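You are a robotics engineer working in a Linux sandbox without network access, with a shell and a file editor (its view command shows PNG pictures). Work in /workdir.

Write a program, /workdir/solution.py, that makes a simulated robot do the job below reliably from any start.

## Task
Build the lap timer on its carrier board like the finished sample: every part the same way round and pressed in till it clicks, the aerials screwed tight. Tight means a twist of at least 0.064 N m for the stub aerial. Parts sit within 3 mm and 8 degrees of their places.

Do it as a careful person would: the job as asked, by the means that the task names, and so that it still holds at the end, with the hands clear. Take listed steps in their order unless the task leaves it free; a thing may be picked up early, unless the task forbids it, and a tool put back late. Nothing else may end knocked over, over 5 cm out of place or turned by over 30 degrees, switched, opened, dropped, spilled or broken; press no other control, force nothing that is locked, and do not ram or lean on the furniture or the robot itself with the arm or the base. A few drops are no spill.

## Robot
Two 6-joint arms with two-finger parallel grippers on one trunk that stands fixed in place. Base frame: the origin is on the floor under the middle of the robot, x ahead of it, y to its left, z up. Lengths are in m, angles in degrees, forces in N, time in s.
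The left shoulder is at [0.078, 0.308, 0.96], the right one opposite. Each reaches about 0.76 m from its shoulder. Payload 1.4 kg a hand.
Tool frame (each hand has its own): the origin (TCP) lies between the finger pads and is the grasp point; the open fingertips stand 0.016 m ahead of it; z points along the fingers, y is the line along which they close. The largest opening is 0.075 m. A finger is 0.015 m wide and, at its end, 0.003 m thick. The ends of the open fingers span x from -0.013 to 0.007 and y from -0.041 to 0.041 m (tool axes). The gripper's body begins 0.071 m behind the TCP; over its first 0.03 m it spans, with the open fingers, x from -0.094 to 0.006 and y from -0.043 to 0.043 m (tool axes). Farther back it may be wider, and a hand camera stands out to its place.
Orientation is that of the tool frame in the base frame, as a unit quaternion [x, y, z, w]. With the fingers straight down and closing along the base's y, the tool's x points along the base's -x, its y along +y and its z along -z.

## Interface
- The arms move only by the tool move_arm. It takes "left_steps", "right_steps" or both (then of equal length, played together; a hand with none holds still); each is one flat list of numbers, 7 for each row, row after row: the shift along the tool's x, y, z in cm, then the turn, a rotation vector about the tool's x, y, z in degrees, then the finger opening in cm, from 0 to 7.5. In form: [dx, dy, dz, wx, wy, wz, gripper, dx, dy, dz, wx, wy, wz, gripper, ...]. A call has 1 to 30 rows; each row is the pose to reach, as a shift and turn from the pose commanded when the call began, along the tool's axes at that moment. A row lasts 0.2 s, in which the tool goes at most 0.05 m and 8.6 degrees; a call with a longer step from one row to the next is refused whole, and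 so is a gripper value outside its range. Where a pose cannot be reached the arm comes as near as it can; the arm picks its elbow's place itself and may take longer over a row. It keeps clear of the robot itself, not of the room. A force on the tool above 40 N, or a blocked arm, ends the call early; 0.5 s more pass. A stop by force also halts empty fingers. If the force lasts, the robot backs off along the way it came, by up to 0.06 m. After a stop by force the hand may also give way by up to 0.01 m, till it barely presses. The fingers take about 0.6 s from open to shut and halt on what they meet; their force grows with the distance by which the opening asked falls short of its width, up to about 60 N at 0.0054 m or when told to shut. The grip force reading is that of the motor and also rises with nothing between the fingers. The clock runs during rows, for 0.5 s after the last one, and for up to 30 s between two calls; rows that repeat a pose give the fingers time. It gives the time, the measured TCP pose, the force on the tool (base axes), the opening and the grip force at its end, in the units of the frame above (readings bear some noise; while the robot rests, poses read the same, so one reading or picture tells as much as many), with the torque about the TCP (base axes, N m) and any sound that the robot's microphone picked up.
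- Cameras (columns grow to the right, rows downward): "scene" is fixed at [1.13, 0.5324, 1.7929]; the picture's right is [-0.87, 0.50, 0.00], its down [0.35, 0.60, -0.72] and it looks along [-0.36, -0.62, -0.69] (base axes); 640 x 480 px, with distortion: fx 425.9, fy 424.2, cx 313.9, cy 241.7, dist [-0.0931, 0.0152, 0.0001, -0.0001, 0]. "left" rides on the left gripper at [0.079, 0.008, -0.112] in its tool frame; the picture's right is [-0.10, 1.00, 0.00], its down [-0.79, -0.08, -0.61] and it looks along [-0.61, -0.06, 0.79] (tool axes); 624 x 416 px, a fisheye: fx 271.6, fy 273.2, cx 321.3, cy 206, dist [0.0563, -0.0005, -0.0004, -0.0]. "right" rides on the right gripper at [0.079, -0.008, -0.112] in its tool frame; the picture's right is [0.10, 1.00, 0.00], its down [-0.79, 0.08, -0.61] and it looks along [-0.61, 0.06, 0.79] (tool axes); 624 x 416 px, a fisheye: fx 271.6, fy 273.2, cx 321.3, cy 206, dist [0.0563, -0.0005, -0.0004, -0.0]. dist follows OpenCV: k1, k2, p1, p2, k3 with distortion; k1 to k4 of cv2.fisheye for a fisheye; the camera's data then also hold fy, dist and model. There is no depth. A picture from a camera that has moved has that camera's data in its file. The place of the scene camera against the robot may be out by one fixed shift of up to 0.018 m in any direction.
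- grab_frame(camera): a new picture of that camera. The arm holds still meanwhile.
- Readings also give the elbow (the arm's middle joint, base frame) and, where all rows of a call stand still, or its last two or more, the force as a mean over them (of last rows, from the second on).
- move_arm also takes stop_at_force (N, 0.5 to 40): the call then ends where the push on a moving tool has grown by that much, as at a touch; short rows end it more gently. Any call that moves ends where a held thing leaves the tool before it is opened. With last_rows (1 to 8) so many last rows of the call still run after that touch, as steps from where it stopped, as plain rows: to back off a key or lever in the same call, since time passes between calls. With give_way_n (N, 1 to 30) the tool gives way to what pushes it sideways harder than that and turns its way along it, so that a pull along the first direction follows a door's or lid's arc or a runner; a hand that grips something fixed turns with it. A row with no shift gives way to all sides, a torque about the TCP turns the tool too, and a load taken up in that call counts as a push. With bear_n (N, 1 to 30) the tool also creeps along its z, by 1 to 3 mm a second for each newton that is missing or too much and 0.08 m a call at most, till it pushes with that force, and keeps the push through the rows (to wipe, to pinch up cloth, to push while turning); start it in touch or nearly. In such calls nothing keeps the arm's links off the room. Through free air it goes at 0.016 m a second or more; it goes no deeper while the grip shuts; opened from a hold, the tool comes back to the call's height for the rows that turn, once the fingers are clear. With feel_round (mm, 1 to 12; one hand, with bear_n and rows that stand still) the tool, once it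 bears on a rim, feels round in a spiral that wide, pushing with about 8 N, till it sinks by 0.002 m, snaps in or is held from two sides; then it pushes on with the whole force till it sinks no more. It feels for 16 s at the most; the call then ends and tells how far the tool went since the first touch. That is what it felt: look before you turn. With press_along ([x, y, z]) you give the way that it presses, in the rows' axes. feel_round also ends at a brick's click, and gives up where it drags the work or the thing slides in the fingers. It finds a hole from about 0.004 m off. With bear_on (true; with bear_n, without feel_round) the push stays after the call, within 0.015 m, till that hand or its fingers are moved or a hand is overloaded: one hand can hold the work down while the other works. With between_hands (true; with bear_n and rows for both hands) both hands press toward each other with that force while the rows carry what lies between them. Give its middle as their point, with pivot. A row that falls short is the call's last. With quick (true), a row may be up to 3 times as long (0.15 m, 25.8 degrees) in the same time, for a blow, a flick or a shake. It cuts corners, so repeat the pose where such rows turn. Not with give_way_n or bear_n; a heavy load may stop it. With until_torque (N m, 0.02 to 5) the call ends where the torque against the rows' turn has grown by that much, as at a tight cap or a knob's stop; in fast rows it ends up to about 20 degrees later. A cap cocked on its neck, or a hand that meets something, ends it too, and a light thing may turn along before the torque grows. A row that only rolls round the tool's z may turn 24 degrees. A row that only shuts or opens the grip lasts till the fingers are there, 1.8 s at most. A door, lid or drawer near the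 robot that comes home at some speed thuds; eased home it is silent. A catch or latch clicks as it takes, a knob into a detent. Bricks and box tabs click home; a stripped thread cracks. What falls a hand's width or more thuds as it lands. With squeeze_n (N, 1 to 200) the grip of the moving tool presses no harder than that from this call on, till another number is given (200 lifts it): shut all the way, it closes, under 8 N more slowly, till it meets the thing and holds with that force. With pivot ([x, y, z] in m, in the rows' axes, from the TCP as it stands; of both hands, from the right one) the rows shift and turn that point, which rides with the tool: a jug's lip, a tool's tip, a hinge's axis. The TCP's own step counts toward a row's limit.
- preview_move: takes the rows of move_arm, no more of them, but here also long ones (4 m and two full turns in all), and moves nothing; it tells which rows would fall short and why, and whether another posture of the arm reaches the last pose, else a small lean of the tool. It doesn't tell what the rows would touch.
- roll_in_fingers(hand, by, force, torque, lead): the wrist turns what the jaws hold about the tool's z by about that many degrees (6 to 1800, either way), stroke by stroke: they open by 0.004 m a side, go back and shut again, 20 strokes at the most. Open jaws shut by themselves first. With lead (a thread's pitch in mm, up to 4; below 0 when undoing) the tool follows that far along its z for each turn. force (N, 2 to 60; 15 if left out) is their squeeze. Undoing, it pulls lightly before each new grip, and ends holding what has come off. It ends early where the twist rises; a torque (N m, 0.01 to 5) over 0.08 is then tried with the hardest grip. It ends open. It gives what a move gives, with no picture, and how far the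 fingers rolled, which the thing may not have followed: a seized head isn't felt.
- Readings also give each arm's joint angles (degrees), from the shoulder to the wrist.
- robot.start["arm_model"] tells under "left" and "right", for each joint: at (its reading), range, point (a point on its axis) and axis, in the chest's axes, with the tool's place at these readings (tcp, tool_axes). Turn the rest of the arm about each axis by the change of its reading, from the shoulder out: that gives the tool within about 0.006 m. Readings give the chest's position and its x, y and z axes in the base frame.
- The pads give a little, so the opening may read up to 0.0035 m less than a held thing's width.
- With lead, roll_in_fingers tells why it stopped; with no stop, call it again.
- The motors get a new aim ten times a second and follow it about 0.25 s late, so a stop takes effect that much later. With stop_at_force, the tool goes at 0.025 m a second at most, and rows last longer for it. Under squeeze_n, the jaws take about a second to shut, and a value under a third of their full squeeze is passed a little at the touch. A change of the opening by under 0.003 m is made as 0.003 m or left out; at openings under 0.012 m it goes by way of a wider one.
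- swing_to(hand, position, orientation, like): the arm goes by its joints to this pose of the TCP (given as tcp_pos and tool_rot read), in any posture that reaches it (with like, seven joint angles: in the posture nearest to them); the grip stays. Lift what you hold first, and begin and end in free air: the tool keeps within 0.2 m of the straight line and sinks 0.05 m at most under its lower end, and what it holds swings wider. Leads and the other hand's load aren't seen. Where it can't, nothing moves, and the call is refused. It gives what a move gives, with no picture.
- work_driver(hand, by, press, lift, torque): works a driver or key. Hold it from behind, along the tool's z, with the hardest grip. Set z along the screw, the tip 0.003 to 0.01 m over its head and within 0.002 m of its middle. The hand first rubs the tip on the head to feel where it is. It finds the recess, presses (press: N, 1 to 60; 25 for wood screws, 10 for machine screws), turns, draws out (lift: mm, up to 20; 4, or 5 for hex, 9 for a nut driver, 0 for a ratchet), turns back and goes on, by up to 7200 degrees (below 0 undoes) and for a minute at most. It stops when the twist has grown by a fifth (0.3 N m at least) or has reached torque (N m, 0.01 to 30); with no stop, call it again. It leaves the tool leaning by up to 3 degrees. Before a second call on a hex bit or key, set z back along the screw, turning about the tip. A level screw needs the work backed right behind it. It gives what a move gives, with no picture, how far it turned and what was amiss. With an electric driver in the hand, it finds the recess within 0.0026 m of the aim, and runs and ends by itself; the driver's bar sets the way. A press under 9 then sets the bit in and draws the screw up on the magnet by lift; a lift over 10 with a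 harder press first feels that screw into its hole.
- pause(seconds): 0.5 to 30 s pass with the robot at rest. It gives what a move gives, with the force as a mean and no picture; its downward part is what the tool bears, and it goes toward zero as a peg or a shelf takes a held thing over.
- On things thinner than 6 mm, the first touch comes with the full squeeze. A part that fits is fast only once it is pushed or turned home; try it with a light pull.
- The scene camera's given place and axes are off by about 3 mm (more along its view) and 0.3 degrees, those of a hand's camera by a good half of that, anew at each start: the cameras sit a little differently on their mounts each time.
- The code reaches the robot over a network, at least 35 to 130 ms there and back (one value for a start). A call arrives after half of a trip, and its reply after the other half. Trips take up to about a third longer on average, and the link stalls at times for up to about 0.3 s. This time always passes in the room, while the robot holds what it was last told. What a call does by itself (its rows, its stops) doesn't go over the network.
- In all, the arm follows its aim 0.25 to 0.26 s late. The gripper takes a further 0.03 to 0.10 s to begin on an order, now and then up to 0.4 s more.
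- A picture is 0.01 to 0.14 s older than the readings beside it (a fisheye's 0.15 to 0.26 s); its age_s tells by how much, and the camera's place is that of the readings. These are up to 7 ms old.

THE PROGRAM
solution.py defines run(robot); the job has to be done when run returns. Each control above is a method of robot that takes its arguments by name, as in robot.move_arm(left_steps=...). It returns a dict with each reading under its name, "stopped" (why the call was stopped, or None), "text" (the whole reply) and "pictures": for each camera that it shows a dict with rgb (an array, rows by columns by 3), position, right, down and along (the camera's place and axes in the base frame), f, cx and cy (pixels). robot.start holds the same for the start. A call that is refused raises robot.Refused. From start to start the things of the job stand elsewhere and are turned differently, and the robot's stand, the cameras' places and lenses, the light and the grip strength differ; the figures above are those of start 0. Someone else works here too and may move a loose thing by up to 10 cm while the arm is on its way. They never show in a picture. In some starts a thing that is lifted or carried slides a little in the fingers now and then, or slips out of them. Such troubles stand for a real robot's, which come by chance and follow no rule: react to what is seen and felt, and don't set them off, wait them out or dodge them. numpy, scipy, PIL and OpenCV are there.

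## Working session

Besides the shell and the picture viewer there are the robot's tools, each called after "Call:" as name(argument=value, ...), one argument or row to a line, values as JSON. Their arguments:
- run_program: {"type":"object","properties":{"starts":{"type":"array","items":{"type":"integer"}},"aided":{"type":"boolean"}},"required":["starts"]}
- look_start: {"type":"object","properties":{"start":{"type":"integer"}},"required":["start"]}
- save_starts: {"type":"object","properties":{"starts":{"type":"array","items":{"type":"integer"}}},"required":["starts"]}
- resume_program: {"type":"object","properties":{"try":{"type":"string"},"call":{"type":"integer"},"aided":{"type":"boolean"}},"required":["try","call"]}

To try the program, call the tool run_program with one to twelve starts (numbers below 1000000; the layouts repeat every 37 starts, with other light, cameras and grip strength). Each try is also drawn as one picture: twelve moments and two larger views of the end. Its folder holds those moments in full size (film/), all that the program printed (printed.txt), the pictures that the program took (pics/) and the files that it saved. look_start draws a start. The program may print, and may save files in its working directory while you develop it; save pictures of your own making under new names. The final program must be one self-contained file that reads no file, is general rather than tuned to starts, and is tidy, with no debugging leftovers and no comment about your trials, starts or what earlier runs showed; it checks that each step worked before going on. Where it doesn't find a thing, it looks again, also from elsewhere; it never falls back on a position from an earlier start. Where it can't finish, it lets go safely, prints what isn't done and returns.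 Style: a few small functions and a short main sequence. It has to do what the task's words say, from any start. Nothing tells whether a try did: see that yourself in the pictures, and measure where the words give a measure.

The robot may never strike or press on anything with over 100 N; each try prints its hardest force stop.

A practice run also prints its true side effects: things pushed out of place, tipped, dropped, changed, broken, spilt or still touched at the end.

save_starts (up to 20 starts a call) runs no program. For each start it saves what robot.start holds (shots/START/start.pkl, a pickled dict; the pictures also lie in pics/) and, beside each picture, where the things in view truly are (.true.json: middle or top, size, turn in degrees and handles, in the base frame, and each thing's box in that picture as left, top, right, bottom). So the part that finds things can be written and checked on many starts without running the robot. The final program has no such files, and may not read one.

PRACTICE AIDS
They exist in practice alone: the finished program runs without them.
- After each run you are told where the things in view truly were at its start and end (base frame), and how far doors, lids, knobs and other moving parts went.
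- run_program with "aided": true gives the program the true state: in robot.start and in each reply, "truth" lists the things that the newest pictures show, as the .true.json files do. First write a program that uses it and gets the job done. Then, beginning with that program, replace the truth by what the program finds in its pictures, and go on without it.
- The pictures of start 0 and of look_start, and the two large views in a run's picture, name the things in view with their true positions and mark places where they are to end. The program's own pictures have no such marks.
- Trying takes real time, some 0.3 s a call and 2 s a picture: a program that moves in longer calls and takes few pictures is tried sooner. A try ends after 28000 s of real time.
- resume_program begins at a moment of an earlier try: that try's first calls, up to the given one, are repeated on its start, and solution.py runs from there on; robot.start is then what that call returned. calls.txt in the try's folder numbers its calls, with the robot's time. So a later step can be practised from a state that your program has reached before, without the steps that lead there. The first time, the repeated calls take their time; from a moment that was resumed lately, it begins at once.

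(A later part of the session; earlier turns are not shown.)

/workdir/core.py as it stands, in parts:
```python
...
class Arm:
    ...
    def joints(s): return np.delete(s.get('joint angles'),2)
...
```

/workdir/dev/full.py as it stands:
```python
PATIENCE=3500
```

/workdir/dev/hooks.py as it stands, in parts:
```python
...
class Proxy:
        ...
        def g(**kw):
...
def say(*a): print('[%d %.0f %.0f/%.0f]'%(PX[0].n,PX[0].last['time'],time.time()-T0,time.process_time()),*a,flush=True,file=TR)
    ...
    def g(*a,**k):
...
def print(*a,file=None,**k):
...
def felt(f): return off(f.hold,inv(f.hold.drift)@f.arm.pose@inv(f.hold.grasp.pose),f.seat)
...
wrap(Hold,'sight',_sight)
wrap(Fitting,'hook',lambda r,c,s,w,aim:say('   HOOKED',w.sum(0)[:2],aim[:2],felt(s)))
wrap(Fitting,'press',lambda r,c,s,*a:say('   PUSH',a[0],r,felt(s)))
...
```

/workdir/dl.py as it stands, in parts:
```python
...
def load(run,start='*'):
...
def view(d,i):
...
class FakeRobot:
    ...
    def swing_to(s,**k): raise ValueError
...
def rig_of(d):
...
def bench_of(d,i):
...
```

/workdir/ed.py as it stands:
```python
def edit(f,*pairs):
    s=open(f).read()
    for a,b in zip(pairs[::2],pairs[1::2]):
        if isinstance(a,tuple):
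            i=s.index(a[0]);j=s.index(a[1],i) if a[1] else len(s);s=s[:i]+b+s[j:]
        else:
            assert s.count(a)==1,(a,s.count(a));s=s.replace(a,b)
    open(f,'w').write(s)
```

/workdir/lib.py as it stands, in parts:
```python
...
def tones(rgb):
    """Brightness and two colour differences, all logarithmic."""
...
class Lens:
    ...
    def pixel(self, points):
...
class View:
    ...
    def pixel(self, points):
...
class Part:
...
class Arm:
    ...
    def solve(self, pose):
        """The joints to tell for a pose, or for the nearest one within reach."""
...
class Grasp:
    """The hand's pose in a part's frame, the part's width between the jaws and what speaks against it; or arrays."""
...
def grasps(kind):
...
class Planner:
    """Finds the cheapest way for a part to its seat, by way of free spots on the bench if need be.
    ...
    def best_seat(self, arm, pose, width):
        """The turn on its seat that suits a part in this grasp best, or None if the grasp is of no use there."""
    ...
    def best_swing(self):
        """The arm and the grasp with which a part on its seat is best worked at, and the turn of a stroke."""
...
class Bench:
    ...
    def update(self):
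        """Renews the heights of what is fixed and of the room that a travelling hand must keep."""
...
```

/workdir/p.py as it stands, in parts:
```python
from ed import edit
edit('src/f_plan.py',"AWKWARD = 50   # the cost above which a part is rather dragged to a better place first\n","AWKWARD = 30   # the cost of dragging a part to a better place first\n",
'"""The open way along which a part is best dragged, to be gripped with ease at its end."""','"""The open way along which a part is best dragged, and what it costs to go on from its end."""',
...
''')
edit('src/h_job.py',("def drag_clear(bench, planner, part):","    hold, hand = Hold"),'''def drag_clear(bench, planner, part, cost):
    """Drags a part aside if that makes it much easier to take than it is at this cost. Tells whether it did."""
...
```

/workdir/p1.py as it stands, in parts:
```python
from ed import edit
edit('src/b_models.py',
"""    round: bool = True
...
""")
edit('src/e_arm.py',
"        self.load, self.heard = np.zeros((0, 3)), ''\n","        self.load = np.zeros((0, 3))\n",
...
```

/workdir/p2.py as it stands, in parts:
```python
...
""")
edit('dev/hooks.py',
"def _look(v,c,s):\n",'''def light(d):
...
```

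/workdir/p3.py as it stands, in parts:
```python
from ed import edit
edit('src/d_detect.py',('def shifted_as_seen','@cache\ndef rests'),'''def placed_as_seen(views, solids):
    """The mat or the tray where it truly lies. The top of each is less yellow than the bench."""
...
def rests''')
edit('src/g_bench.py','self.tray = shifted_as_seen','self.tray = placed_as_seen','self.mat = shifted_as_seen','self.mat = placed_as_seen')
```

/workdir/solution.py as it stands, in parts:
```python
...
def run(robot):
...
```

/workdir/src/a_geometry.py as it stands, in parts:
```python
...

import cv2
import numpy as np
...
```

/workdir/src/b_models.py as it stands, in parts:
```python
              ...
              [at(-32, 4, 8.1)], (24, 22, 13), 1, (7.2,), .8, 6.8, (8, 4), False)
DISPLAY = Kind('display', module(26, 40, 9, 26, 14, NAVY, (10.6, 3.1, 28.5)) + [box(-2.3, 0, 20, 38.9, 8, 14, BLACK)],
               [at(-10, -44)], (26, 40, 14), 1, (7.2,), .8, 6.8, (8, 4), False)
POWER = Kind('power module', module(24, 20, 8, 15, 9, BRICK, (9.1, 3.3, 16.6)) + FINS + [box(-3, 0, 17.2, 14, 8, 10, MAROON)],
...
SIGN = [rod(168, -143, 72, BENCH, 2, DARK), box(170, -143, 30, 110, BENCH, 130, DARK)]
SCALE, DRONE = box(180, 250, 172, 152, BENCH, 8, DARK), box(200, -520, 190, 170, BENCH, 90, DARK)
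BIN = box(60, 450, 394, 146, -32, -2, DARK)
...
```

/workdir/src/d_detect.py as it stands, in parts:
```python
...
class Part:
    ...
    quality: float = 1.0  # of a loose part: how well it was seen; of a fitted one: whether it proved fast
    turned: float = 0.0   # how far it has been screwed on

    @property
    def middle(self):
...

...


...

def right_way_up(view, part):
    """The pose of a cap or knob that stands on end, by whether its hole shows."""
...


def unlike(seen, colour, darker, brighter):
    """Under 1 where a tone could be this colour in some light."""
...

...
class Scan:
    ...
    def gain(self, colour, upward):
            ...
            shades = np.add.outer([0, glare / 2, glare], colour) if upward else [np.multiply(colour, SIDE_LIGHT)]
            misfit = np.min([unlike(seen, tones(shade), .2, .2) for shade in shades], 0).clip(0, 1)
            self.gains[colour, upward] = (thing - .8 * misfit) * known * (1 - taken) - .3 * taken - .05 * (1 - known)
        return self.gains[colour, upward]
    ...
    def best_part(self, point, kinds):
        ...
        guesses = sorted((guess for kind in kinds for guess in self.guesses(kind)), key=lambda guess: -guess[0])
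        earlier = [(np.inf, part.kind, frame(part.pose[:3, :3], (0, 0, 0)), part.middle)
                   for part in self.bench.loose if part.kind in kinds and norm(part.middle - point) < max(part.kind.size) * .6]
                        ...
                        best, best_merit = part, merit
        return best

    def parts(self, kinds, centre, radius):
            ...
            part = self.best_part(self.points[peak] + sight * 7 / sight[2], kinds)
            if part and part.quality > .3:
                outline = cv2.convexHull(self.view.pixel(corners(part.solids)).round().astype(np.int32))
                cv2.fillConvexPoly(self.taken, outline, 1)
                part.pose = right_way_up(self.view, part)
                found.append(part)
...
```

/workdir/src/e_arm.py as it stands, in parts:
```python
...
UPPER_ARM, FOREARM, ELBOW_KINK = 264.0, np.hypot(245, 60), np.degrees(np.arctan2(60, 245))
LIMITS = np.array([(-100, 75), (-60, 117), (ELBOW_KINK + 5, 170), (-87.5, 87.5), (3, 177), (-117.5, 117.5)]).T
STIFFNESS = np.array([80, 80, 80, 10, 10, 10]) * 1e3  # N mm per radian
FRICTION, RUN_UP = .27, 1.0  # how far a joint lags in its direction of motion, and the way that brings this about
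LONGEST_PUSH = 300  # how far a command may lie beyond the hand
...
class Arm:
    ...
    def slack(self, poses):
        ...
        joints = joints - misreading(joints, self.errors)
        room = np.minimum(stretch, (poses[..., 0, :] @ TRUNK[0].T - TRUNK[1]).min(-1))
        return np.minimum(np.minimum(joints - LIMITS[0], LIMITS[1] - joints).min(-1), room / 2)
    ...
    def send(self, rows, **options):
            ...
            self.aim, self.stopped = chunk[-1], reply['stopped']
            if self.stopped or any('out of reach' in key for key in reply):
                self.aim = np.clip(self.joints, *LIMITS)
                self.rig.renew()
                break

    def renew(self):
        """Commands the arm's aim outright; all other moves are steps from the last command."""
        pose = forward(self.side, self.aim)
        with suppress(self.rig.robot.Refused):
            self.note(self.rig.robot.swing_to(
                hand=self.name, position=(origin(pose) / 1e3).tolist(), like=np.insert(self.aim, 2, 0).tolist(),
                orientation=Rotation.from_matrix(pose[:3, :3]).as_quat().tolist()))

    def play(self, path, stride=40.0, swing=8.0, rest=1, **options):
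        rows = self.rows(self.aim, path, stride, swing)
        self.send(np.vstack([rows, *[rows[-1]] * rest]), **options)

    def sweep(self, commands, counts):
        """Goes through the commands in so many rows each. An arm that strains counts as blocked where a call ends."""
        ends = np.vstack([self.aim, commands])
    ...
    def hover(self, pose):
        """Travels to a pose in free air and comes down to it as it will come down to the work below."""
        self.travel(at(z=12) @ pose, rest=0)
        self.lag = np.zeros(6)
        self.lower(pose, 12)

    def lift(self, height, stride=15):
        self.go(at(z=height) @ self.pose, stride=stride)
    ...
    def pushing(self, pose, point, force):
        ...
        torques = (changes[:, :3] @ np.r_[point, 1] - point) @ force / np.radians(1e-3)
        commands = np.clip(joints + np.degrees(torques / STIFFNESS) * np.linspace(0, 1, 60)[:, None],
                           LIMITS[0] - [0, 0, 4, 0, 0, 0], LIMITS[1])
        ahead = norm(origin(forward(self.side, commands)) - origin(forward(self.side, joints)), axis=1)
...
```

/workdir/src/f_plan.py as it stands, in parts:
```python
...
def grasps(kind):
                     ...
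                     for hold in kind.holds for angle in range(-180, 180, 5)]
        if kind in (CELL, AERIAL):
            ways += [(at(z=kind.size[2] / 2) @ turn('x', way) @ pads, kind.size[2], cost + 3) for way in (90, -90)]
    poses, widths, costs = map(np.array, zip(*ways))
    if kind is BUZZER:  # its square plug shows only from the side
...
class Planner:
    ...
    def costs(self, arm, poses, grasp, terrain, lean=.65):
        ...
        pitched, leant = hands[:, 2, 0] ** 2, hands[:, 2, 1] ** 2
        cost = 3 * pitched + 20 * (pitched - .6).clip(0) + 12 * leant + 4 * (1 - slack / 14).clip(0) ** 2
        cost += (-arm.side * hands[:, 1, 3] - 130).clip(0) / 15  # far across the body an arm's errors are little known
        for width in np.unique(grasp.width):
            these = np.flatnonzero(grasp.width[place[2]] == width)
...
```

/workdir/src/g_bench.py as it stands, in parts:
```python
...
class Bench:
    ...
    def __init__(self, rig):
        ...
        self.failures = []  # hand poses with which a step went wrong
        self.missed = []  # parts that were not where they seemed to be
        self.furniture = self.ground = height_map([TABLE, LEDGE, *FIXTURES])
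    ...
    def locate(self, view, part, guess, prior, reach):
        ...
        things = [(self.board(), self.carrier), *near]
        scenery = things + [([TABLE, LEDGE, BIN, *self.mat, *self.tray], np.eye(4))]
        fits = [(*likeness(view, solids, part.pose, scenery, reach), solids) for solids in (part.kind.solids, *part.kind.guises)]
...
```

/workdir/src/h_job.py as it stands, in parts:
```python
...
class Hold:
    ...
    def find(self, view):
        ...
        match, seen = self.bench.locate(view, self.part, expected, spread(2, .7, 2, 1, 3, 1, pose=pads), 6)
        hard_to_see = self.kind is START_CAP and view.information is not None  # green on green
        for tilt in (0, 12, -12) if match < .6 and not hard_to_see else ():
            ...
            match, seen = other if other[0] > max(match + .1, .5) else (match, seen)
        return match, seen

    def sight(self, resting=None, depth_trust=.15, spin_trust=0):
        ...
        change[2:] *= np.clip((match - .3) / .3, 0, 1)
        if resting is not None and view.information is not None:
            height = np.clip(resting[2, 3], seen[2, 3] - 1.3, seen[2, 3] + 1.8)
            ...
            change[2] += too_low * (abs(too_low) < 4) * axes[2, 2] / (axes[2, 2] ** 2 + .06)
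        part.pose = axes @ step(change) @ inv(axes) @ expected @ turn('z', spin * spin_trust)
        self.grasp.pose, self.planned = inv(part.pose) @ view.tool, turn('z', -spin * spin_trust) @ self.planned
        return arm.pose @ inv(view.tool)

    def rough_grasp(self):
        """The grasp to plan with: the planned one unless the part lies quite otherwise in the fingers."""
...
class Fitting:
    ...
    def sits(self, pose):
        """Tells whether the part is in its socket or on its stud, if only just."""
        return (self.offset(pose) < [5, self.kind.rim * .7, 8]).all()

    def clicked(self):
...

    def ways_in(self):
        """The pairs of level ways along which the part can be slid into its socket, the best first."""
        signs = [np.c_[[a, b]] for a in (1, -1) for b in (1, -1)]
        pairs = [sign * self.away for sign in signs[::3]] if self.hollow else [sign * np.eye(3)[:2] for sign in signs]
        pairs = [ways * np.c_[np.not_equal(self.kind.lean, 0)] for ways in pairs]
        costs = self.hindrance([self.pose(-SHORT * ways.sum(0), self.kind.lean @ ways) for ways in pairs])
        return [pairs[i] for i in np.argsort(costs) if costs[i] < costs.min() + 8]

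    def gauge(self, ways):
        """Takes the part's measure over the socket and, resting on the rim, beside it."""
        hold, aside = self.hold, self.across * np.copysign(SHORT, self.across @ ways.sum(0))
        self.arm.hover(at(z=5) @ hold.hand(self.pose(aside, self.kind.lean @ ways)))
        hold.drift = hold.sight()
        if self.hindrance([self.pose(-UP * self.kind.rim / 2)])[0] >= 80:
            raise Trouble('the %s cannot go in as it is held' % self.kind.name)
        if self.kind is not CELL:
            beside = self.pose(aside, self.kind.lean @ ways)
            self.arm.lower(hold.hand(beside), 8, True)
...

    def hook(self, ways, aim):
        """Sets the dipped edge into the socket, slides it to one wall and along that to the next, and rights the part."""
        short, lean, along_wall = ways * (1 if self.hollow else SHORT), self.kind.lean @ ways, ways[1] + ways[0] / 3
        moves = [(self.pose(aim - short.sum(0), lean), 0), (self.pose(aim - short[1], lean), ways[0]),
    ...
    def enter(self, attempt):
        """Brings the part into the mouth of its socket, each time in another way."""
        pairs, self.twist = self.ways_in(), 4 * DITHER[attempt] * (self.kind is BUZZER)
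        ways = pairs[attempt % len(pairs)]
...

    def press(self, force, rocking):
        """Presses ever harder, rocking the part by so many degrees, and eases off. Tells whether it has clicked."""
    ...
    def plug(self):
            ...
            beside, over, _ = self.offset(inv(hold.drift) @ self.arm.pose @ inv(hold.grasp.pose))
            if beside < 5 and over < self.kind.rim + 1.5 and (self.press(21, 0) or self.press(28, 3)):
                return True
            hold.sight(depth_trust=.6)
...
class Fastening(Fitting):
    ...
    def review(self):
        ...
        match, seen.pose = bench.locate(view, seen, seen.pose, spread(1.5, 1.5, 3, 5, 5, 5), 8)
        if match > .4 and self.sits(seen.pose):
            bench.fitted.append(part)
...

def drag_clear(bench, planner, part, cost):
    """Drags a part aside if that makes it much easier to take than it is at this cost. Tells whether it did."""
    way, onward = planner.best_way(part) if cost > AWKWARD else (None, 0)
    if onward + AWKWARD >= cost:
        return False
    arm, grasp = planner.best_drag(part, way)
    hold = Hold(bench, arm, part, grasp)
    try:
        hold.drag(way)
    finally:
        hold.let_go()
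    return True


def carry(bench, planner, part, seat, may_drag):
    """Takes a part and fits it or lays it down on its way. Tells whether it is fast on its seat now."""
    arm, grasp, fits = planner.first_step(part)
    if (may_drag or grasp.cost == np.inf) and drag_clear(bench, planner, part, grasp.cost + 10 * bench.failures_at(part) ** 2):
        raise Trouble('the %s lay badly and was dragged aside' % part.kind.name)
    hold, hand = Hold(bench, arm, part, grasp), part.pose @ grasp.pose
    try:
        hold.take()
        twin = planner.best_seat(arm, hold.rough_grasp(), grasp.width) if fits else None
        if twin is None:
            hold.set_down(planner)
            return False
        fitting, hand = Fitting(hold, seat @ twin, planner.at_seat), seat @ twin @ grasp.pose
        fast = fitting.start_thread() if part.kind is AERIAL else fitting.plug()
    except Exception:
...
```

```bash
cd /workdir; export OMP_NUM_THREADS=1 OPENBLAS_NUM_THREADS=1; cat > /tmp/e.py <<'E'
from ed import edit
edit('src/b_models.py',
"""DISPLAY = Kind('display', module(26, 40, 9, 26, 14, NAVY, (10.6, 3.1, 28.5)) + [box(-2.3, 0, 20, 38.9, 8, 14, BLACK)],
               [at(-10, -44)], (26, 40, 14), 1, (7.2,), .8, 6.8, (8, 4), False)""",
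"""SCREENS = [module(26, 40, 9, 26, 14, NAVY, (10.6, 3.1, 28.5)) + [box(-2.3, 0, 20, 38.9, 8, 14, BLACK, glass)]
           for glass in (BLACK, (82, 78, 88))]  # seen at a flat angle, the glass turns grey
DISPLAY = Kind('display', SCREENS[0], [at(-10, -44)], (26, 40, 14), 1, (7.2,), .8, 6.8, (8, 4), False, SCREENS[1:])""",
"box(180, 250, 172, 152, BENCH, 8, DARK)","box(183, 261, 172, 152, BENCH, 6, DARK)")

edit('src/d_detect.py',
"""    turned: float = 0.0   # how far it has been screwed on
""","""    turned: float = 0.0   # how far it has been screwed on
    laid: bool = False    # whether the robot has just laid it down so
""",
("def right_way_up(view, part):","def unlike("),
'''def end_for_end(view, part):
    """The turn that mends a cap's or knob's pose if its hole shows where its top should be, or the other way round."""
    size, sight = part.kind.size, origin(view.camera) - part.middle
    top_shows = part.pose[:3, 2] @ sight / norm(sight)
    if part.kind in (KNOB, START_CAP, STOP_CAP) and abs(top_shows) > .4:
        end, ring = UP * size[2] * (top_shows > 0), turn('z', np.arange(0, 360, 45))[:, :3, 0]
        spots = [view.pixel(put(part.pose, end + ring * radius)).T[::-1] for radius in (1, size[0] / 3)]
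        inner, outer = (map_coordinates(view.rgb.max(2) + F32(8), spot, order=1) for spot in spots)
        if (inner.min() < .55 * np.median(outer)) if top_shows > 0 else (inner.min() > .8 * np.median(outer)):
            return at(z=size[2]) @ turn('x', 180)
    return np.eye(4)


''',
"part.pose = right_way_up(self.view, part)","part.pose = part.pose @ end_for_end(self.view, part)",
"""            misfit = np.min([unlike(seen, tones(shade), .2, .2) for shade in shades], 0).clip(0, 1)
""","""            darker = .5 if colour == YELLOW else .2
            misfit = np.min([unlike(seen, tones(shade), darker, .2) for shade in shades], 0).clip(0, 1)
""",
("        earlier = [(np.inf, part.kind,","        return best\n"),
'''        earlier = [part for part in self.bench.loose
                   if part.kind in kinds and norm(part.middle - point) < max(part.kind.size) * .6]
        guesses = [(np.inf, part.kind, frame(part.pose[:3, :3], (0, 0, 0)), part.middle) for part in earlier] + guesses[:12]
        best, best_merit = None, 5
        for (rough, *guess), old in zip_longest(guesses, earlier):
            if rough > max(.7 * best_merit, 12):
                score, part = self.polish(*guess)
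                score = score * (1.25 if old and old.laid else odds(part.kind, part.pose))
                if score > best_merit and part.quality > .2:
                    match = self.bench.refine(self.view, part, 8 if old else 3)
                    merit = score * max(match, 0) ** 2
                    part.quality = part.quality * match + max(match - .75, 0) + .1 * bool(old and match > .7)
                    if merit > best_merit and match > .55:
                        best, best_merit = part, merit
''',
"if part and part.quality > .3:","if part and part.quality > (.3 if part.middle[2] > BENCH else .5):  # the gap by the bench's end deceives")

edit('src/e_arm.py',
"(ELBOW_KINK + 5, 170)","(ELBOW_KINK + 12, 170)",
"""FRICTION, RUN_UP""","""SPARE_REACH = 6  # mm; an arm that is stretched farther starts to swing when it touches something
FRICTION, RUN_UP""",
"room = np.minimum(stretch, (poses","room = np.minimum(stretch - SPARE_REACH, (poses",
("            if self.stopped or any('out of reach'","    def play("),
'''            if self.stopped or any('out of reach' in key for key in reply):
                return self.rig.renew(self)

    def renew(self):
        """Commands the arm's aim outright; all other moves are steps from the last command."""
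        for _ in range(3):
            pose = forward(self.side, self.aim)
            try:
                reply = self.rig.robot.swing_to(
                    hand=self.name, position=(origin(pose) / 1e3).tolist(), like=np.insert(self.aim, 2, 0).tolist(),
                    orientation=Rotation.from_matrix(pose[:3, :3]).as_quat().tolist())
            except self.rig.robot.Refused:
                return
            self.note(reply)
            if not reply['stopped']:
                return
            self.aim = self.joints

''',
("        self.travel(at(z=12) @ pose, rest=0)\n","    def lift("),
'''        for last_try in (False, True):
            self.travel(at(z=12) @ pose, rest=0)
            self.lag = np.zeros(6)
            if np.abs(self.lower(pose, 12)).max() < 7 or last_try:
                return
            self.rig.renew(self)

''',
"""np.linspace(0, 1, 60)[:, None],
                           LIMITS[0] - [0, 0, 4, 0, 0, 0], LIMITS[1])""","np.linspace(0, 1, 60)[:, None], *LIMITS)",
'''    def renew(self):
        """At the start and after a stop the commands of both arms are not known."""
''','''    def renew(self, astray=None):
        """At the start and after a stop the commands of both arms are not known. An arm that is astray stays so."""
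        if astray:
            astray.aim = np.clip(astray.joints, *LIMITS)
''')

edit('src/f_plan.py',
"""        if kind in (CELL, AERIAL):
            ways += [(at(z=kind.size[2] / 2) @ turn('x', way) @ pads, kind.size[2], cost + 3) for way in (90, -90)]
""","""        for spin in range(0, 360 // kind.symmetry, 15) if kind.symmetry > 1 else ():  # by its ends, where it lies flat
            ways += [(at(z=kind.size[2] / 2) @ turn('z', spin) @ turn('x', way) @ pads, kind.size[2], cost + 3)
                     for way in (90, -90)]
""",
"""+ 4 * (1 - slack / 14).clip(0) ** 2
""","""+ 4 * (1 - slack / 14).clip(0) ** 2
        cost += 8 * (1 - slack / 6).clip(0) ** 2
""")

edit('src/g_bench.py',
"        self.missed = []","        self.drags = []  # the kinds of part that have been dragged\n        self.missed = []",
"[TABLE, LEDGE, BIN, *self.mat","[TABLE, LEDGE, BIN, SCALE, *self.mat")

edit('src/h_job.py',
("        hard_to_see = self.kind is START_CAP","        return match, seen\n"),
'''        hard_to_see = self.kind is KNOB or self.kind is START_CAP and view.information is not None  # mirror; green on green
        for tilt in (0, 12, -12) if match < .56 and not hard_to_see else ():
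            self.part.pose = guess = expected @ pads @ turn('y', tilt) @ inv(pads)
            other = self.bench.locate(view, self.part, guess, spread(5, .7, 5, 1, 8, 1, pose=pads), 18)
            match, seen = other if other[0] > max(match + .18, .6) else (match, seen)
''',
"if resting is not None and view.information is not None:","if resting is not None and view.information is not None and abs(resting - seen)[2, 3] < 4.6:",
"""        part.pose = axes @ step(change) @ inv(axes) @ expected @ turn('z', spin * spin_trust)
        self.grasp.pose, self.planned = inv(part.pose) @ view.tool, turn('z', -spin * spin_trust) @ self.planned
""","""        part.pose = axes @ step(change) @ inv(axes) @ expected
        turned = turn('z', spin * spin_trust) @ (end_for_end(view, part) if match > .35 else np.eye(4))
        part.pose = part.pose @ turned
        self.grasp.pose, self.planned = inv(part.pose) @ view.tool, inv(turned) @ self.planned
""",
"""        return (self.offset(pose) < [5, self.kind.rim * .7, 8]).all()
""","""        beside, over, tilt = self.offset(pose)
        return beside < 3.3 and -2.5 < over < self.kind.rim * .7 and tilt < 6
""",
("    def ways_in(self):","        hold.drift = hold.sight()\n        if self.hindrance"),
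'''    def ways_in(self):
        """The pairs of level ways along which the part can be slid into its socket, each with a lean; the best first."""
        signs = [np.c_[[a, b]] for a in (1, -1) for b in (1, -1)]
        pairs = [sign * self.away for sign in signs[::3]] if self.hollow else [sign * np.eye(3)[:2] for sign in signs]
        pairs, choices = [ways * np.c_[np.not_equal(self.kind.lean, 0)] for ways in pairs], []
        for ways in pairs:
            leans = np.outer([1, .65, .35], self.kind.lean @ ways)
            costs = self.hindrance([self.pose(-SHORT * ways.sum(0), lean) for lean in leans]) + [0, 6, 14]
            choices.append((costs.min(), ways, leans[costs.argmin()]))
        choices.sort(key=lambda choice: choice[0])
        return [choice[1:] for choice in choices if choice[0] < choices[0][0] + 8]

    def gauge(self, ways, lean):
        """Takes the part's measure over the socket and, resting on the rim, beside it."""
        hold, aside = self.hold, self.across * np.copysign(SHORT, self.across @ ways.sum(0))
        self.arm.hover(at(z=5) @ hold.hand(self.pose(aside, lean)))
''',
"beside = self.pose(aside, self.kind.lean @ ways)","beside = self.pose(aside, lean)",
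"def hook(self, ways, aim):","def hook(self, ways, lean, aim):",
"short, lean, along_wall = ways * (1 if self.hollow else SHORT), self.kind.lean @ ways, ways[1] + ways[0] / 3",
"short, along_wall = ways * (1 if self.hollow else SHORT), ways[1] + ways[0] / 3",
("        pairs, self.twist = self.ways_in()","    def press("),
'''        choices, self.twist = self.ways_in(), 4 * DITHER[attempt] * (self.kind is BUZZER)
        ways, lean = choices[attempt % len(choices)]
        self.gauge(ways, lean)
        self.hook(ways, lean, self.away * (.8 * self.hollow + 1.8 * DITHER[attempt] * np.sign(ways.sum(0) @ self.away)))

''',
"""            if beside < 5 and over < self.kind.rim + 1.5 and (self.press(21, 0) or self.press(28, 3)):
""","""            may_rock = self.kind is not KNOB or over < 4  # on top of its shaft it would turn in the fingers
            if beside < 5 and over < self.kind.rim + 1.5 and (self.press(21, 0) or may_rock and self.press(28, 3)):
""",
("def drag_clear(","    hold, hand = Hold(bench, arm, part, grasp), part.pose"),
'''def drag_clear(bench, planner, part, cost):
    """Drags a part aside if that makes it much easier to take than it is at this cost. Tells whether it did."""
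    awkward = AWKWARD * (1 + bench.drags.count(part.kind) / 2)
    cost = cost + 10 * max(bench.failures_at(part) - 1, 0) ** 2
    way, onward = planner.best_way(part) if cost > awkward else (None, 0)
    if onward + awkward >= cost:
        return False
    arm, grasp = planner.best_drag(part, way)
    hold = Hold(bench, arm, part, grasp)
    bench.drags.append(part.kind)
    try:
        hold.drag(way)
    finally:
        hold.let_go()
    return True


def carry(bench, planner, part, seat, may_drag):
    """Takes a part and fits it or lays it down on its way. Tells whether it is fast on its seat now."""
    arm, grasp, fits = planner.first_step(part)
    if (may_drag or grasp.cost == np.inf) and drag_clear(bench, planner, part, grasp.cost):
        raise Trouble('the %s lay badly and was dragged aside' % part.kind.name)
''',
"""            hold.set_down(planner)
            return False
""","""            hold.set_down(planner)
            part.laid = True
            return False
""")
edit('src/a_geometry.py',"import cv2","from itertools import zip_longest\n\nimport cv2") if 0 else None
edit('dev/hooks.py',"lambda r,c,s,w,aim:say('   HOOKED',w.sum(0)[:2],aim[:2],felt(s))","lambda r,c,s,w,lean,aim:say('   HOOKED',w.sum(0)[:2],aim[:2],felt(s),'lean %.0f'%norm(lean),'elbow %.0f'%s.arm.joints[2])")
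E
PYTHONPATH=. python /tmp/e.py; sed -n 1,25p src/a_geometry.py; grep -n "def box" -A8 src/*.py
```

```text
"""Builds the lap timer on its carrier board.

Lengths are in mm and angles in degrees. Poses are 4 x 4 matrices in the carrier's frame:
x away from the robot, y to its left, z up from the top of the carrier's circuit board.
"""
from contextlib import suppress
from dataclasses import dataclass
from functools import cache, cached_property

import cv2
import numpy as np
from scipy.ndimage import map_coordinates, maximum_filter1d
from scipy.optimize import least_squares
from scipy.spatial import ConvexHull
from scipy.spatial.transform import Rotation

cv2.setNumThreads(1)
inv, norm, F32 = np.linalg.inv, np.linalg.norm, np.float32
UP = np.array([0, 0, 1.0])


class Trouble(Exception):
    """A step did not work."""


src/a_geometry.py:115:def box(x, y, length, width, *rest, **colours):
src/a_geometry.py-116-    return prism(np.array([[1, 1], [-1, 1], [-1, -1], [1, -1]]) * [length / 2, width / 2] + [x, y], *rest, **colours)
src/a_geometry.py-117-
src/a_geometry.py-118-
src/a_geometry.py-119-def rod(x, y, diameter, *rest, sides=16, **colours):
src/a_geometry.py-120-    angles = (np.arange(sides) + .5) * 2 * np.pi / sides
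src/a_geometry.py-121-    return prism(np.c_[np.cos(angles), np.sin(angles)] * diameter / 2 + [x, y], *rest, **colours)
src/a_geometry.py-122-
src/a_geometry.py-123-
```

```bash
cd /workdir; export OMP_NUM_THREADS=1 OPENBLAS_NUM_THREADS=1; cat > /tmp/e.py <<'E'
from ed import edit
edit('src/a_geometry.py',"cached_property\n","cached_property\nfrom itertools import zip_longest\n")
edit('src/h_job.py',"if match > .4 and self.sits(seen.pose):","if part.turned > 300 or match > .4 and self.sits(seen.pose):")
E
PYTHONPATH=. python /tmp/e.py; python build.py dev/hooks.py dev/full.py; cat > a27.py <<'E'
from dl import *
import sys
for st in sys.argv[1:]:
    d=load(30,st);rig=rig_of(d);b=bench_of(d,19);b.rig=rig;b.loose=[];b.drags=[];out=[]
    for kind,row in ORDER:
        b.update();P=Planner(b,kind,kind.seats[row],[]);a,i=np.unravel_index(P.direct.argmin(),P.direct.shape);arm=rig.arms[a]
        tw=P.best_seat(arm,P.grasps.pose[i],P.grasps.width[i]) if P.direct.min()<np.inf else None
        s='%s %.0f'%(kind.name[:5],P.direct.min())
        if tw is not None:
            h=kind.seats[row]@tw@P.grasps.pose[i];hold=Hold(b,arm,Part(kind,np.eye(4)),Grasp(tw@P.grasps.pose[i]@np.eye(4),P.grasps.width[i],0));hold.grasp.pose=P.grasps.pose[i]
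            F=Fitting(hold,kind.seats[row]@tw,P.at_seat);W=F.ways_in();ways,lean=W[0]
            s+=' p%.0f e%.0f/%.0f n%d l%.0f'%(np.degrees(np.arcsin(-h[2,0])),arm.solve(h)[2],arm.solve(F.pose(0,lean)@hold.grasp.pose)[2],len(W),norm(lean))
        if kind is AERIAL:
            try: arm,g,ang=P.best_swing();h=kind.seats[row]@g.pose;s+=' sw%d p%.0f e%.0f'%(ang,np.degrees(np.arcsin(-h[2,0])),min(arm.solve(kind.seats[row]@turn('z',-x)@g.pose)[2] for x in range(0,ang+1,5)))
            except Trouble: s+=' NOSWING'
        out.append(s);b.fitted.append(Part(kind,kind.seats[row]))
    print(st,origin(inv(d['base']))[:2].round(),' | '.join(out))
E
time python a27.py 569 572 579 577 567 588
```

```text
569 [646.  48.] fuse 4 p55 e52/40 n3 l8 | buzze 14 p55 e39/48 n1 l8 | stub  8 p65 e46/52 n1 l3 sw30 p65 e44 | stub  5 p55 e44/62 n1 l8 sw45 p60 e47 | stub  6 p60 e50/56 n1 l3 sw45 p60 e46 | stub  3 p50 e46/65 n1 l8 sw60 p60 e52 | video 19 p55 e45/38 n2 l3 | video 2 p50 e52/64 n3 l6 | video 3 p50 e45/54 n2 l6 | video 2 p45 e53/71 n2 l9 | power 2 p45 e61/44 n4 l9 | displ 2 p50 e55/45 n3 l6 | proce 2 p40 e57/74 n4 l8 | logge 1 p40 e57/75 n3 l9 | cell 4 p0 e69/71 n4 l4 | cell 1 p-5 e57/59 n4 l4 | green 1 p35 e57/78 n1 l10 | red k 2 p40 e60/78 n1 l10 | menu  1 p30 e52/75 n1 l10
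572 [583.   1.] fuse 2 p45 e57/47 n4 l8 | buzze 2 p45 e58/47 n4 l8 | stub  2 p50 e67/81 n2 l8 sw75 p55 e50 | stub  2 p50 e59/74 n1 l8 sw75 p55 e49 | stub  2 p45 e67/82 n2 l8 sw75 p50 e55 | stub  1 p40 e52/71 n1 l8 sw75 p50 e56 | video 1 p40 e53/65 n2 l9 | video 1 p40 e53/73 n2 l9 | video 1 p35 e57/70 n3 l9 | video 1 p35 e57/76 n3 l9 | power 1 p25 e57/71 n3 l9 | displ 1 p30 e56/68 n3 l9 | proce 1 p30 e53/72 n3 l8 | logge 1 p35 e61/46 n4 l9 | cell 1 p14 e58/61 n4 l4 | cell 1 p0 e57/61 n4 l4 | green 0 p20 e60/82 n1 l10 | red k 1 p30 e62/75 n2 l10 | menu  0 p-15 e62/59 n2 l10
579 [609.  -3.] fuse 2 p50 e51/68 n3 l8 | buzze 2 p50 e56/46 n4 l8 | stub  2 p50 e49/66 n1 l8 sw75 p60 e46 | stub  3 p55 e60/75 n1 l8 sw60 p60 e46 | stub  2 p45 e56/73 n1 l8 sw75 p55 e51 | stub  2 p50 e58/73 n1 l8 sw75 p55 e43 | video 2 p45 e53/64 n2 l9 | video 2 p50 e58/42 n4 l9 | video 1 p40 e57/70 n3 l9 | video 1 p40 e52/72 n2 l9 | power 1 p30 e58/71 n3 l9 | displ 1 p35 e56/68 n3 l9 | proce 2 p35 e51/61 n2 l8 | logge 1 p35 e50/62 n2 l9 | cell 2 p29 e55/58 n4 l4 | cell 1 p10 e54/58 n4 l4 | green 1 p25 e58/78 n1 l10 | red k 1 p35 e58/72 n2 l10 | menu  0 p20 e56/78 n1 l10
577 [539.  56.] fuse 1 p30 e62/51 n4 l8 | buzze 1 p40 e59/52 n4 l8 | stub  1 p35 e56/75 n1 l8 sw90 p50 e58 | stub  1 p30 e58/77 n1 l8 sw105 p45 e57 | stub  1 p35 e52/71 n1 l8 sw90 p50 e54 | stub  1 p25 e54/74 n1 l8 sw120 p50 e56 | video 1 p30 e55/75 n3 l9 | video 1 p25 e59/78 n3 l9 | video 1 p30 e53/66 n2 l9 | video 0 p20 e59/79 n3 l9 | power 0 p20 e54/66 n2 l9 | displ 1 p25 e57/77 n3 l9 | proce 1 p15 e61/47 n4 l8 | logge 1 p15 e60/79 n4 l9 | cell 0 p-5 e67/68 n4 l4 | cell 0 p0 e63/66 n4 l4 | green 0 p-10 e54/50 n2 l10 | red k 0 p15 e57/73 n1 l10 | menu  0 p0 e56/50 n2 l10
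567 [597.  59.] fuse 1 p40 e58/45 n4 l8 | buzze 2 p50 e58/50 n4 l8 | stub  2 p50 e56/72 n1 l8 sw75 p55 e46 | stub  2 p45 e61/77 n1 l8 sw75 p50 e53 | stub  2 p50 e54/69 n1 l8 sw75 p60 e51 | stub  1 p40 e62/78 n1 l8 sw90 p50 e55 | video 2 p45 e61/46 n4 l9 | video 1 p35 e55/74 n2 l9 | video 2 p45 e57/68 n3 l9 | video 1 p30 e55/75 n2 l9 | power 1 p35 e59/70 n4 l9 | displ 2 p35 e54/74 n3 l9 | proce 1 p25 e57/75 n3 l8 | logge 1 p25 e56/76 n3 l9 | cell 1 p0 e70/71 n4 l4 | cell 1 p-5 e57/59 n4 l4 | green 1 p30 e57/76 n1 l10 | red k 1 p30 e57/72 n1 l10 | menu  1 p25 e60/80 n1 l10
588 [453.  -0.] fuse 0 p15 e57/48 n3 l8 | buzze 0 p-10 e56/50 n3 l8 | stub  0 p20 e61/79 n1 l8 sw120 p25 e52 | stub  0 p20 e58/74 n1 l8 sw120 p25 e53 | stub  0 p15 e61/78 n1 l8 sw135 p15 e53 | stub  0 p15 e62/79 n2 l8 sw135 p15 e54 | video 0 p15 e62/71 n4 l9 | video 0 p15 e62/81 n4 l9 | video 0 p15 e75/84 n4 l9 | video 0 p15 e76/91 n4 l9 | power 0 p0 e67/52 n4 l9 | displ 0 p0 e54/65 n3 l9 | proce 1 p5 e59/49 n4 l8 | logge 0 p5 e59/46 n4 l9 | cell 0 p0 e70/73 n4 l4 | cell 0 p0 e82/85 n4 l4 | green 0 p0 e76/91 n2 l10 | red k 0 p0 e72/82 n2 l10 | menu  0 p0 e84/94 n2 l10
real	0m33.832s
user	0m32.770s
sys	0m0.932s
```

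```bash
cd /workdir && ls && wc -l src/*.py solution.py && cp -r src old/src_033 && cat dev/full.py && cat dev/hooks.py | head -80
```

```text
__pycache__
a1.py
a10.py
a11.py
a12.py
a13.py
a14.py
a15.py
a16.py
a17.py
a18.py
a19.py
a2.py
a20.py
a21.py
a22.py
a23.py
a24.py
a25.py
a26.py
a27.py
a3.py
a4.py
a5.py
a6.py
a7.py
a8.py
a9.py
b1.py
b2.py
b3.py
b4.py
ba.py
bmodel.py
boards.json
build.py
buz.pkl
c1.py
cams.pkl
common_dev.py
core.py
dev
dl.py
dv.py
e1.py
ed.py
ev.pkl
ev.py
ev2.pkl
ev2.py
ev_base.log
ev_base.pkl
ev_new.log
ev_new.pkl
f1.out
f3.out
fake.py
fits.pkl
free029.log
k1.py
k2.py
k3.py
k4.py
l1.py
l2.py
lag.npy
lib.py
mont.py
old
p.out
p.py
p1.py
p2.py
p3.py
pics
pl.py
pm0.py
pv.py
r1.py
runs
seg.sh
sh.py
shots
sm.py
sm.sh
solution.py
src
st.py
st2.py
st3.py
st4.py
start0
survey.pkl
t1.py
t2.py
t3.py
t4.py
t5.py
tr.sh
trace.txt
tru.py
v
vis.py
   133 src/a_geometry.py
   159 src/b_models.py
   291 src/c_vision.py
   302 src/d_detect.py
   346 src/e_arm.py
   210 src/f_plan.py
   140 src/g_bench.py
   470 src/h_job.py
  2190 solution.py
  4241 total
PATIENCE=3500
import pickle,time,sys,traceback,copy
np.set_printoptions(precision=1,suppress=True,linewidth=200,legacy='1.25')
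LOG=dict(views=[],states={},fits=[]);T0=time.time()
class Proxy:
    def __init__(s,r): s.r=r;s.start=r.start;s.Refused=r.Refused;s.n=0;s.last=r.start;s.truth=None
    def __getattr__(s,k):
        f=getattr(s.r,k)
        def g(**kw):
            s.n+=1
            try: r=f(**kw)
            except s.Refused as e: say('   REFUSED',k,str(e)[:200]);raise
            if 'time' in r: s.last=r
            if r.get('truth'): s.truth=r['truth']
            ex={a:b for a,b in r.items() if ('out of reach' in a or a in('stopped','heard')) and b}
            if ex: say('   <%s>'%k,str(ex)[:260])
            return r
        return g
PX=[None];BENCHES=[None]
TR=open('trace.txt','w')
def say(*a): print('[%d %.0f %.0f/%.0f]'%(PX[0].n,PX[0].last['time'],time.time()-T0,time.process_time()),*a,flush=True,file=TR)
def wrap(cls,name,after=None,before=None):
    f=getattr(cls,name) if cls else globals()[name]
    def g(*a,**k):
        c=before(*a,**k) if before else None
        r=f(*a,**k)
        if after: after(r,c,*a,**k)
        return r
    setattr(cls,name,g) if cls else globals().__setitem__(name,g)
def hd(h): return 'p%.0f y%.0f l%.0f'%(np.degrees(np.arcsin(-h[2,0])),np.degrees(np.arctan2(-h[0,1],h[1,1])),np.degrees(np.arcsin(h[2,1])))
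def pd(p): return '%s %s yaw %.0f tilt %.0f q%.2f'%(p.kind.name,p.middle,np.degrees(np.arctan2(*(p.pose[1::-1,0] if abs(p.pose[2,2])>.7 else p.pose[1::-1,2]))),np.degrees(np.arccos(np.clip(p.pose[2,2],-1,1))),p.quality)
def wgap(a,b): return np.r_[origin(b)-origin(a),Rotation.from_matrix(b[:3,:3]@a[:3,:3].T).as_rotvec(degrees=True)]
def snap_parts(P): return [(KINDS.index(p.kind),p.pose,p.quality,p.turned) for p in P]
def pose_of(new,old):
    a,b=new[0].corners,old[0].corners;R=Rotation.align_vectors(a-a.mean(0),b-b.mean(0))[0].as_matrix();return frame(R,a.mean(0)-R@b.mean(0))
def light(d):
    v=d.pop('view',None)
    if v: d.update(camera=v.camera,mount=v.mount,opening=v.opening,joints=v.joints,information=v.information)
    return d
def _look(v,c,s):
    if len(LOG['views'])>8: light(LOG['views'][-8])
    b=BENCHES[0];LOG['views'].append(dict(n=PX[0].n,arm=s.name,view=v,cam0=v.camera,truth=PX[0].truth,base=s.rig.base,carrier=b.carrier,loose=snap_parts(b.loose),fitted=snap_parts(b.fitted),tray=pose_of(b.tray,TRAY),mat=pose_of(b.mat,MAT)))
wrap(Arm,'look',_look)
def _locate(r,c,s,view,part,guess,prior,*a,**k):
    LOG['fits'].append(dict(view=len(LOG['views'])-1,kind=KINDS.index(part.kind),start=c,guess=guess,prior=prior,pose=r[1],match=r[0]))
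    say('   locate v%d m%.2f'%(len(LOG['views'])-1,r[0]),'moved',wgap(c,r[1]),'reg',None if view.information is None else wgap(LOG['views'][-1]['cam0']@inv(view.mount),view.tool))
wrap(Bench,'locate',_locate,lambda s,view,part,*a,**k:part.pose)
wrap(Bench,'scan',lambda r,c,s,v,centre,radius:say(' scan v%d'%(len(LOG['views'])-1),centre,[pd(p) for p in s.loose if p not in c] if radius<100 else [p.kind.name[:9] for p in s.loose if p not in c]),lambda s,*a:list(s.loose))
wrap(Hold,'take',lambda r,c,s:say('  taken w%.1f'%s.arm.width,'slip',gap(s.planned,s.grasp.pose)),lambda s:say(' take',pd(s.part),s.arm.name,hd(s.part.pose@s.grasp.pose),'cost %.1f'%s.grasp.cost))
wrap(Planner,'best_seat',lambda r,c,s,arm,g,w:say('  goal SEAT',None if r is None else (hd(s.seat@r@g),'slack %.0f'%arm.slack(s.seat@r@g))))
wrap(Planner,'best_stage',lambda r,c,s,arm,g,w:say('  goal stage',None if r is None else (origin(r),hd(r@g),'slack %.0f'%arm.slack(r@g))))
wrap(Hold,'comes_free',lambda r,c,s:say('   FREE',r,'%.1f'%(s.arm.pose[2,3]-c)),lambda s:s.arm.pose[2,3])
wrap(Hold,'abandon',None,lambda s,p:say('  ABANDON w%.1f'%s.arm.width,origin(s.arm.pose)))
wrap(Hold,'find',lambda r,c,s,v:LOG.__setitem__('last',r))
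wrap(Bench,'search',None,lambda s,k,a:say(' SEARCH',k.name,a))
wrap(None,'in_the_way',lambda r,c,*a:r and say(' BLOCKER',pd(r),a[-1]))
def print(*a,file=None,**k):
    import builtins
    if file: return builtins.print(*a,file=file,**k)
    e=sys.exc_info()[1]
    say('TROUBLE' if e else 'RESULT',*a,'' if e is None or isinstance(e,Trouble) else 'Error '+traceback.format_exc()[-900:])
    if not e: builtins.print(*a)
    elif not isinstance(e,(Trouble,PX[0].Refused)):
        LOG['bugs']=LOG.get('bugs',0)+1
        if LOG['bugs']>2: raise e
def truth_near(b,p):
    T=[t for t in PX[0].truth or [] if t['name']==NAMES[KINDS.index(p.kind)]]
    t=min(T,key=lambda t:norm(put(b.rig.base,np.multiply(t['centre'],1e3))-p.middle),default=None)
    return t and (put(b.rig.base,np.multiply(t['centre'],1e3)),t['yaw'],t['tilt'])
NAMES=['yellow fuse','round buzzer','stub aerial','video receiver module','red power module','blue display module','green processor module','purple logger module','round cell','menu knob','green key cap','red key cap']
def off(h,pose,seat): return gap(h.bench.carrier@at(*origin(seat)),pose@inv(seat)@at(*origin(seat)))
def felt(f): return off(f.hold,inv(f.hold.drift)@f.arm.pose@inv(f.hold.grasp.pose),f.seat)
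def _sight(r,c,s,resting=None,**k):
    seat=min(s.kind.seats,key=lambda t:norm(origin(t)-origin(s.part.pose)));m,raw=LOG['last']
    if norm(origin(seat)-origin(s.part.pose))<35 and 'spin_trust' not in k:
        seat=min((seat@turn('z',a*360/s.kind.symmetry) for a in range(s.kind.symmetry)),key=lambda t:norm(off(s,s.part.pose,t)[3:]))
        say('   AT' if resting is None else '   ON',off(s,s.part.pose,seat),'raw',off(s,raw,seat),'slip',gap(s.planned,s.grasp.pose),'m%.2f'%m,'' if resting is None else 'want z%.1f'%off(s,resting,seat)[2])
    if s.kind is BUZZER: say('   SPIN',pd(s.part),truth_near(s.bench,s.part))
wrap(Hold,'sight',_sight)
wrap(Fitting,'hook',lambda r,c,s,w,lean,aim:say('   HOOKED',w.sum(0)[:2],aim[:2],felt(s),'lean %.0f'%norm(lean),'elbow %.0f'%s.arm.joints[2]))
wrap(Fitting,'press',lambda r,c,s,*a:say('   PUSH',a[0],r,felt(s)))
```

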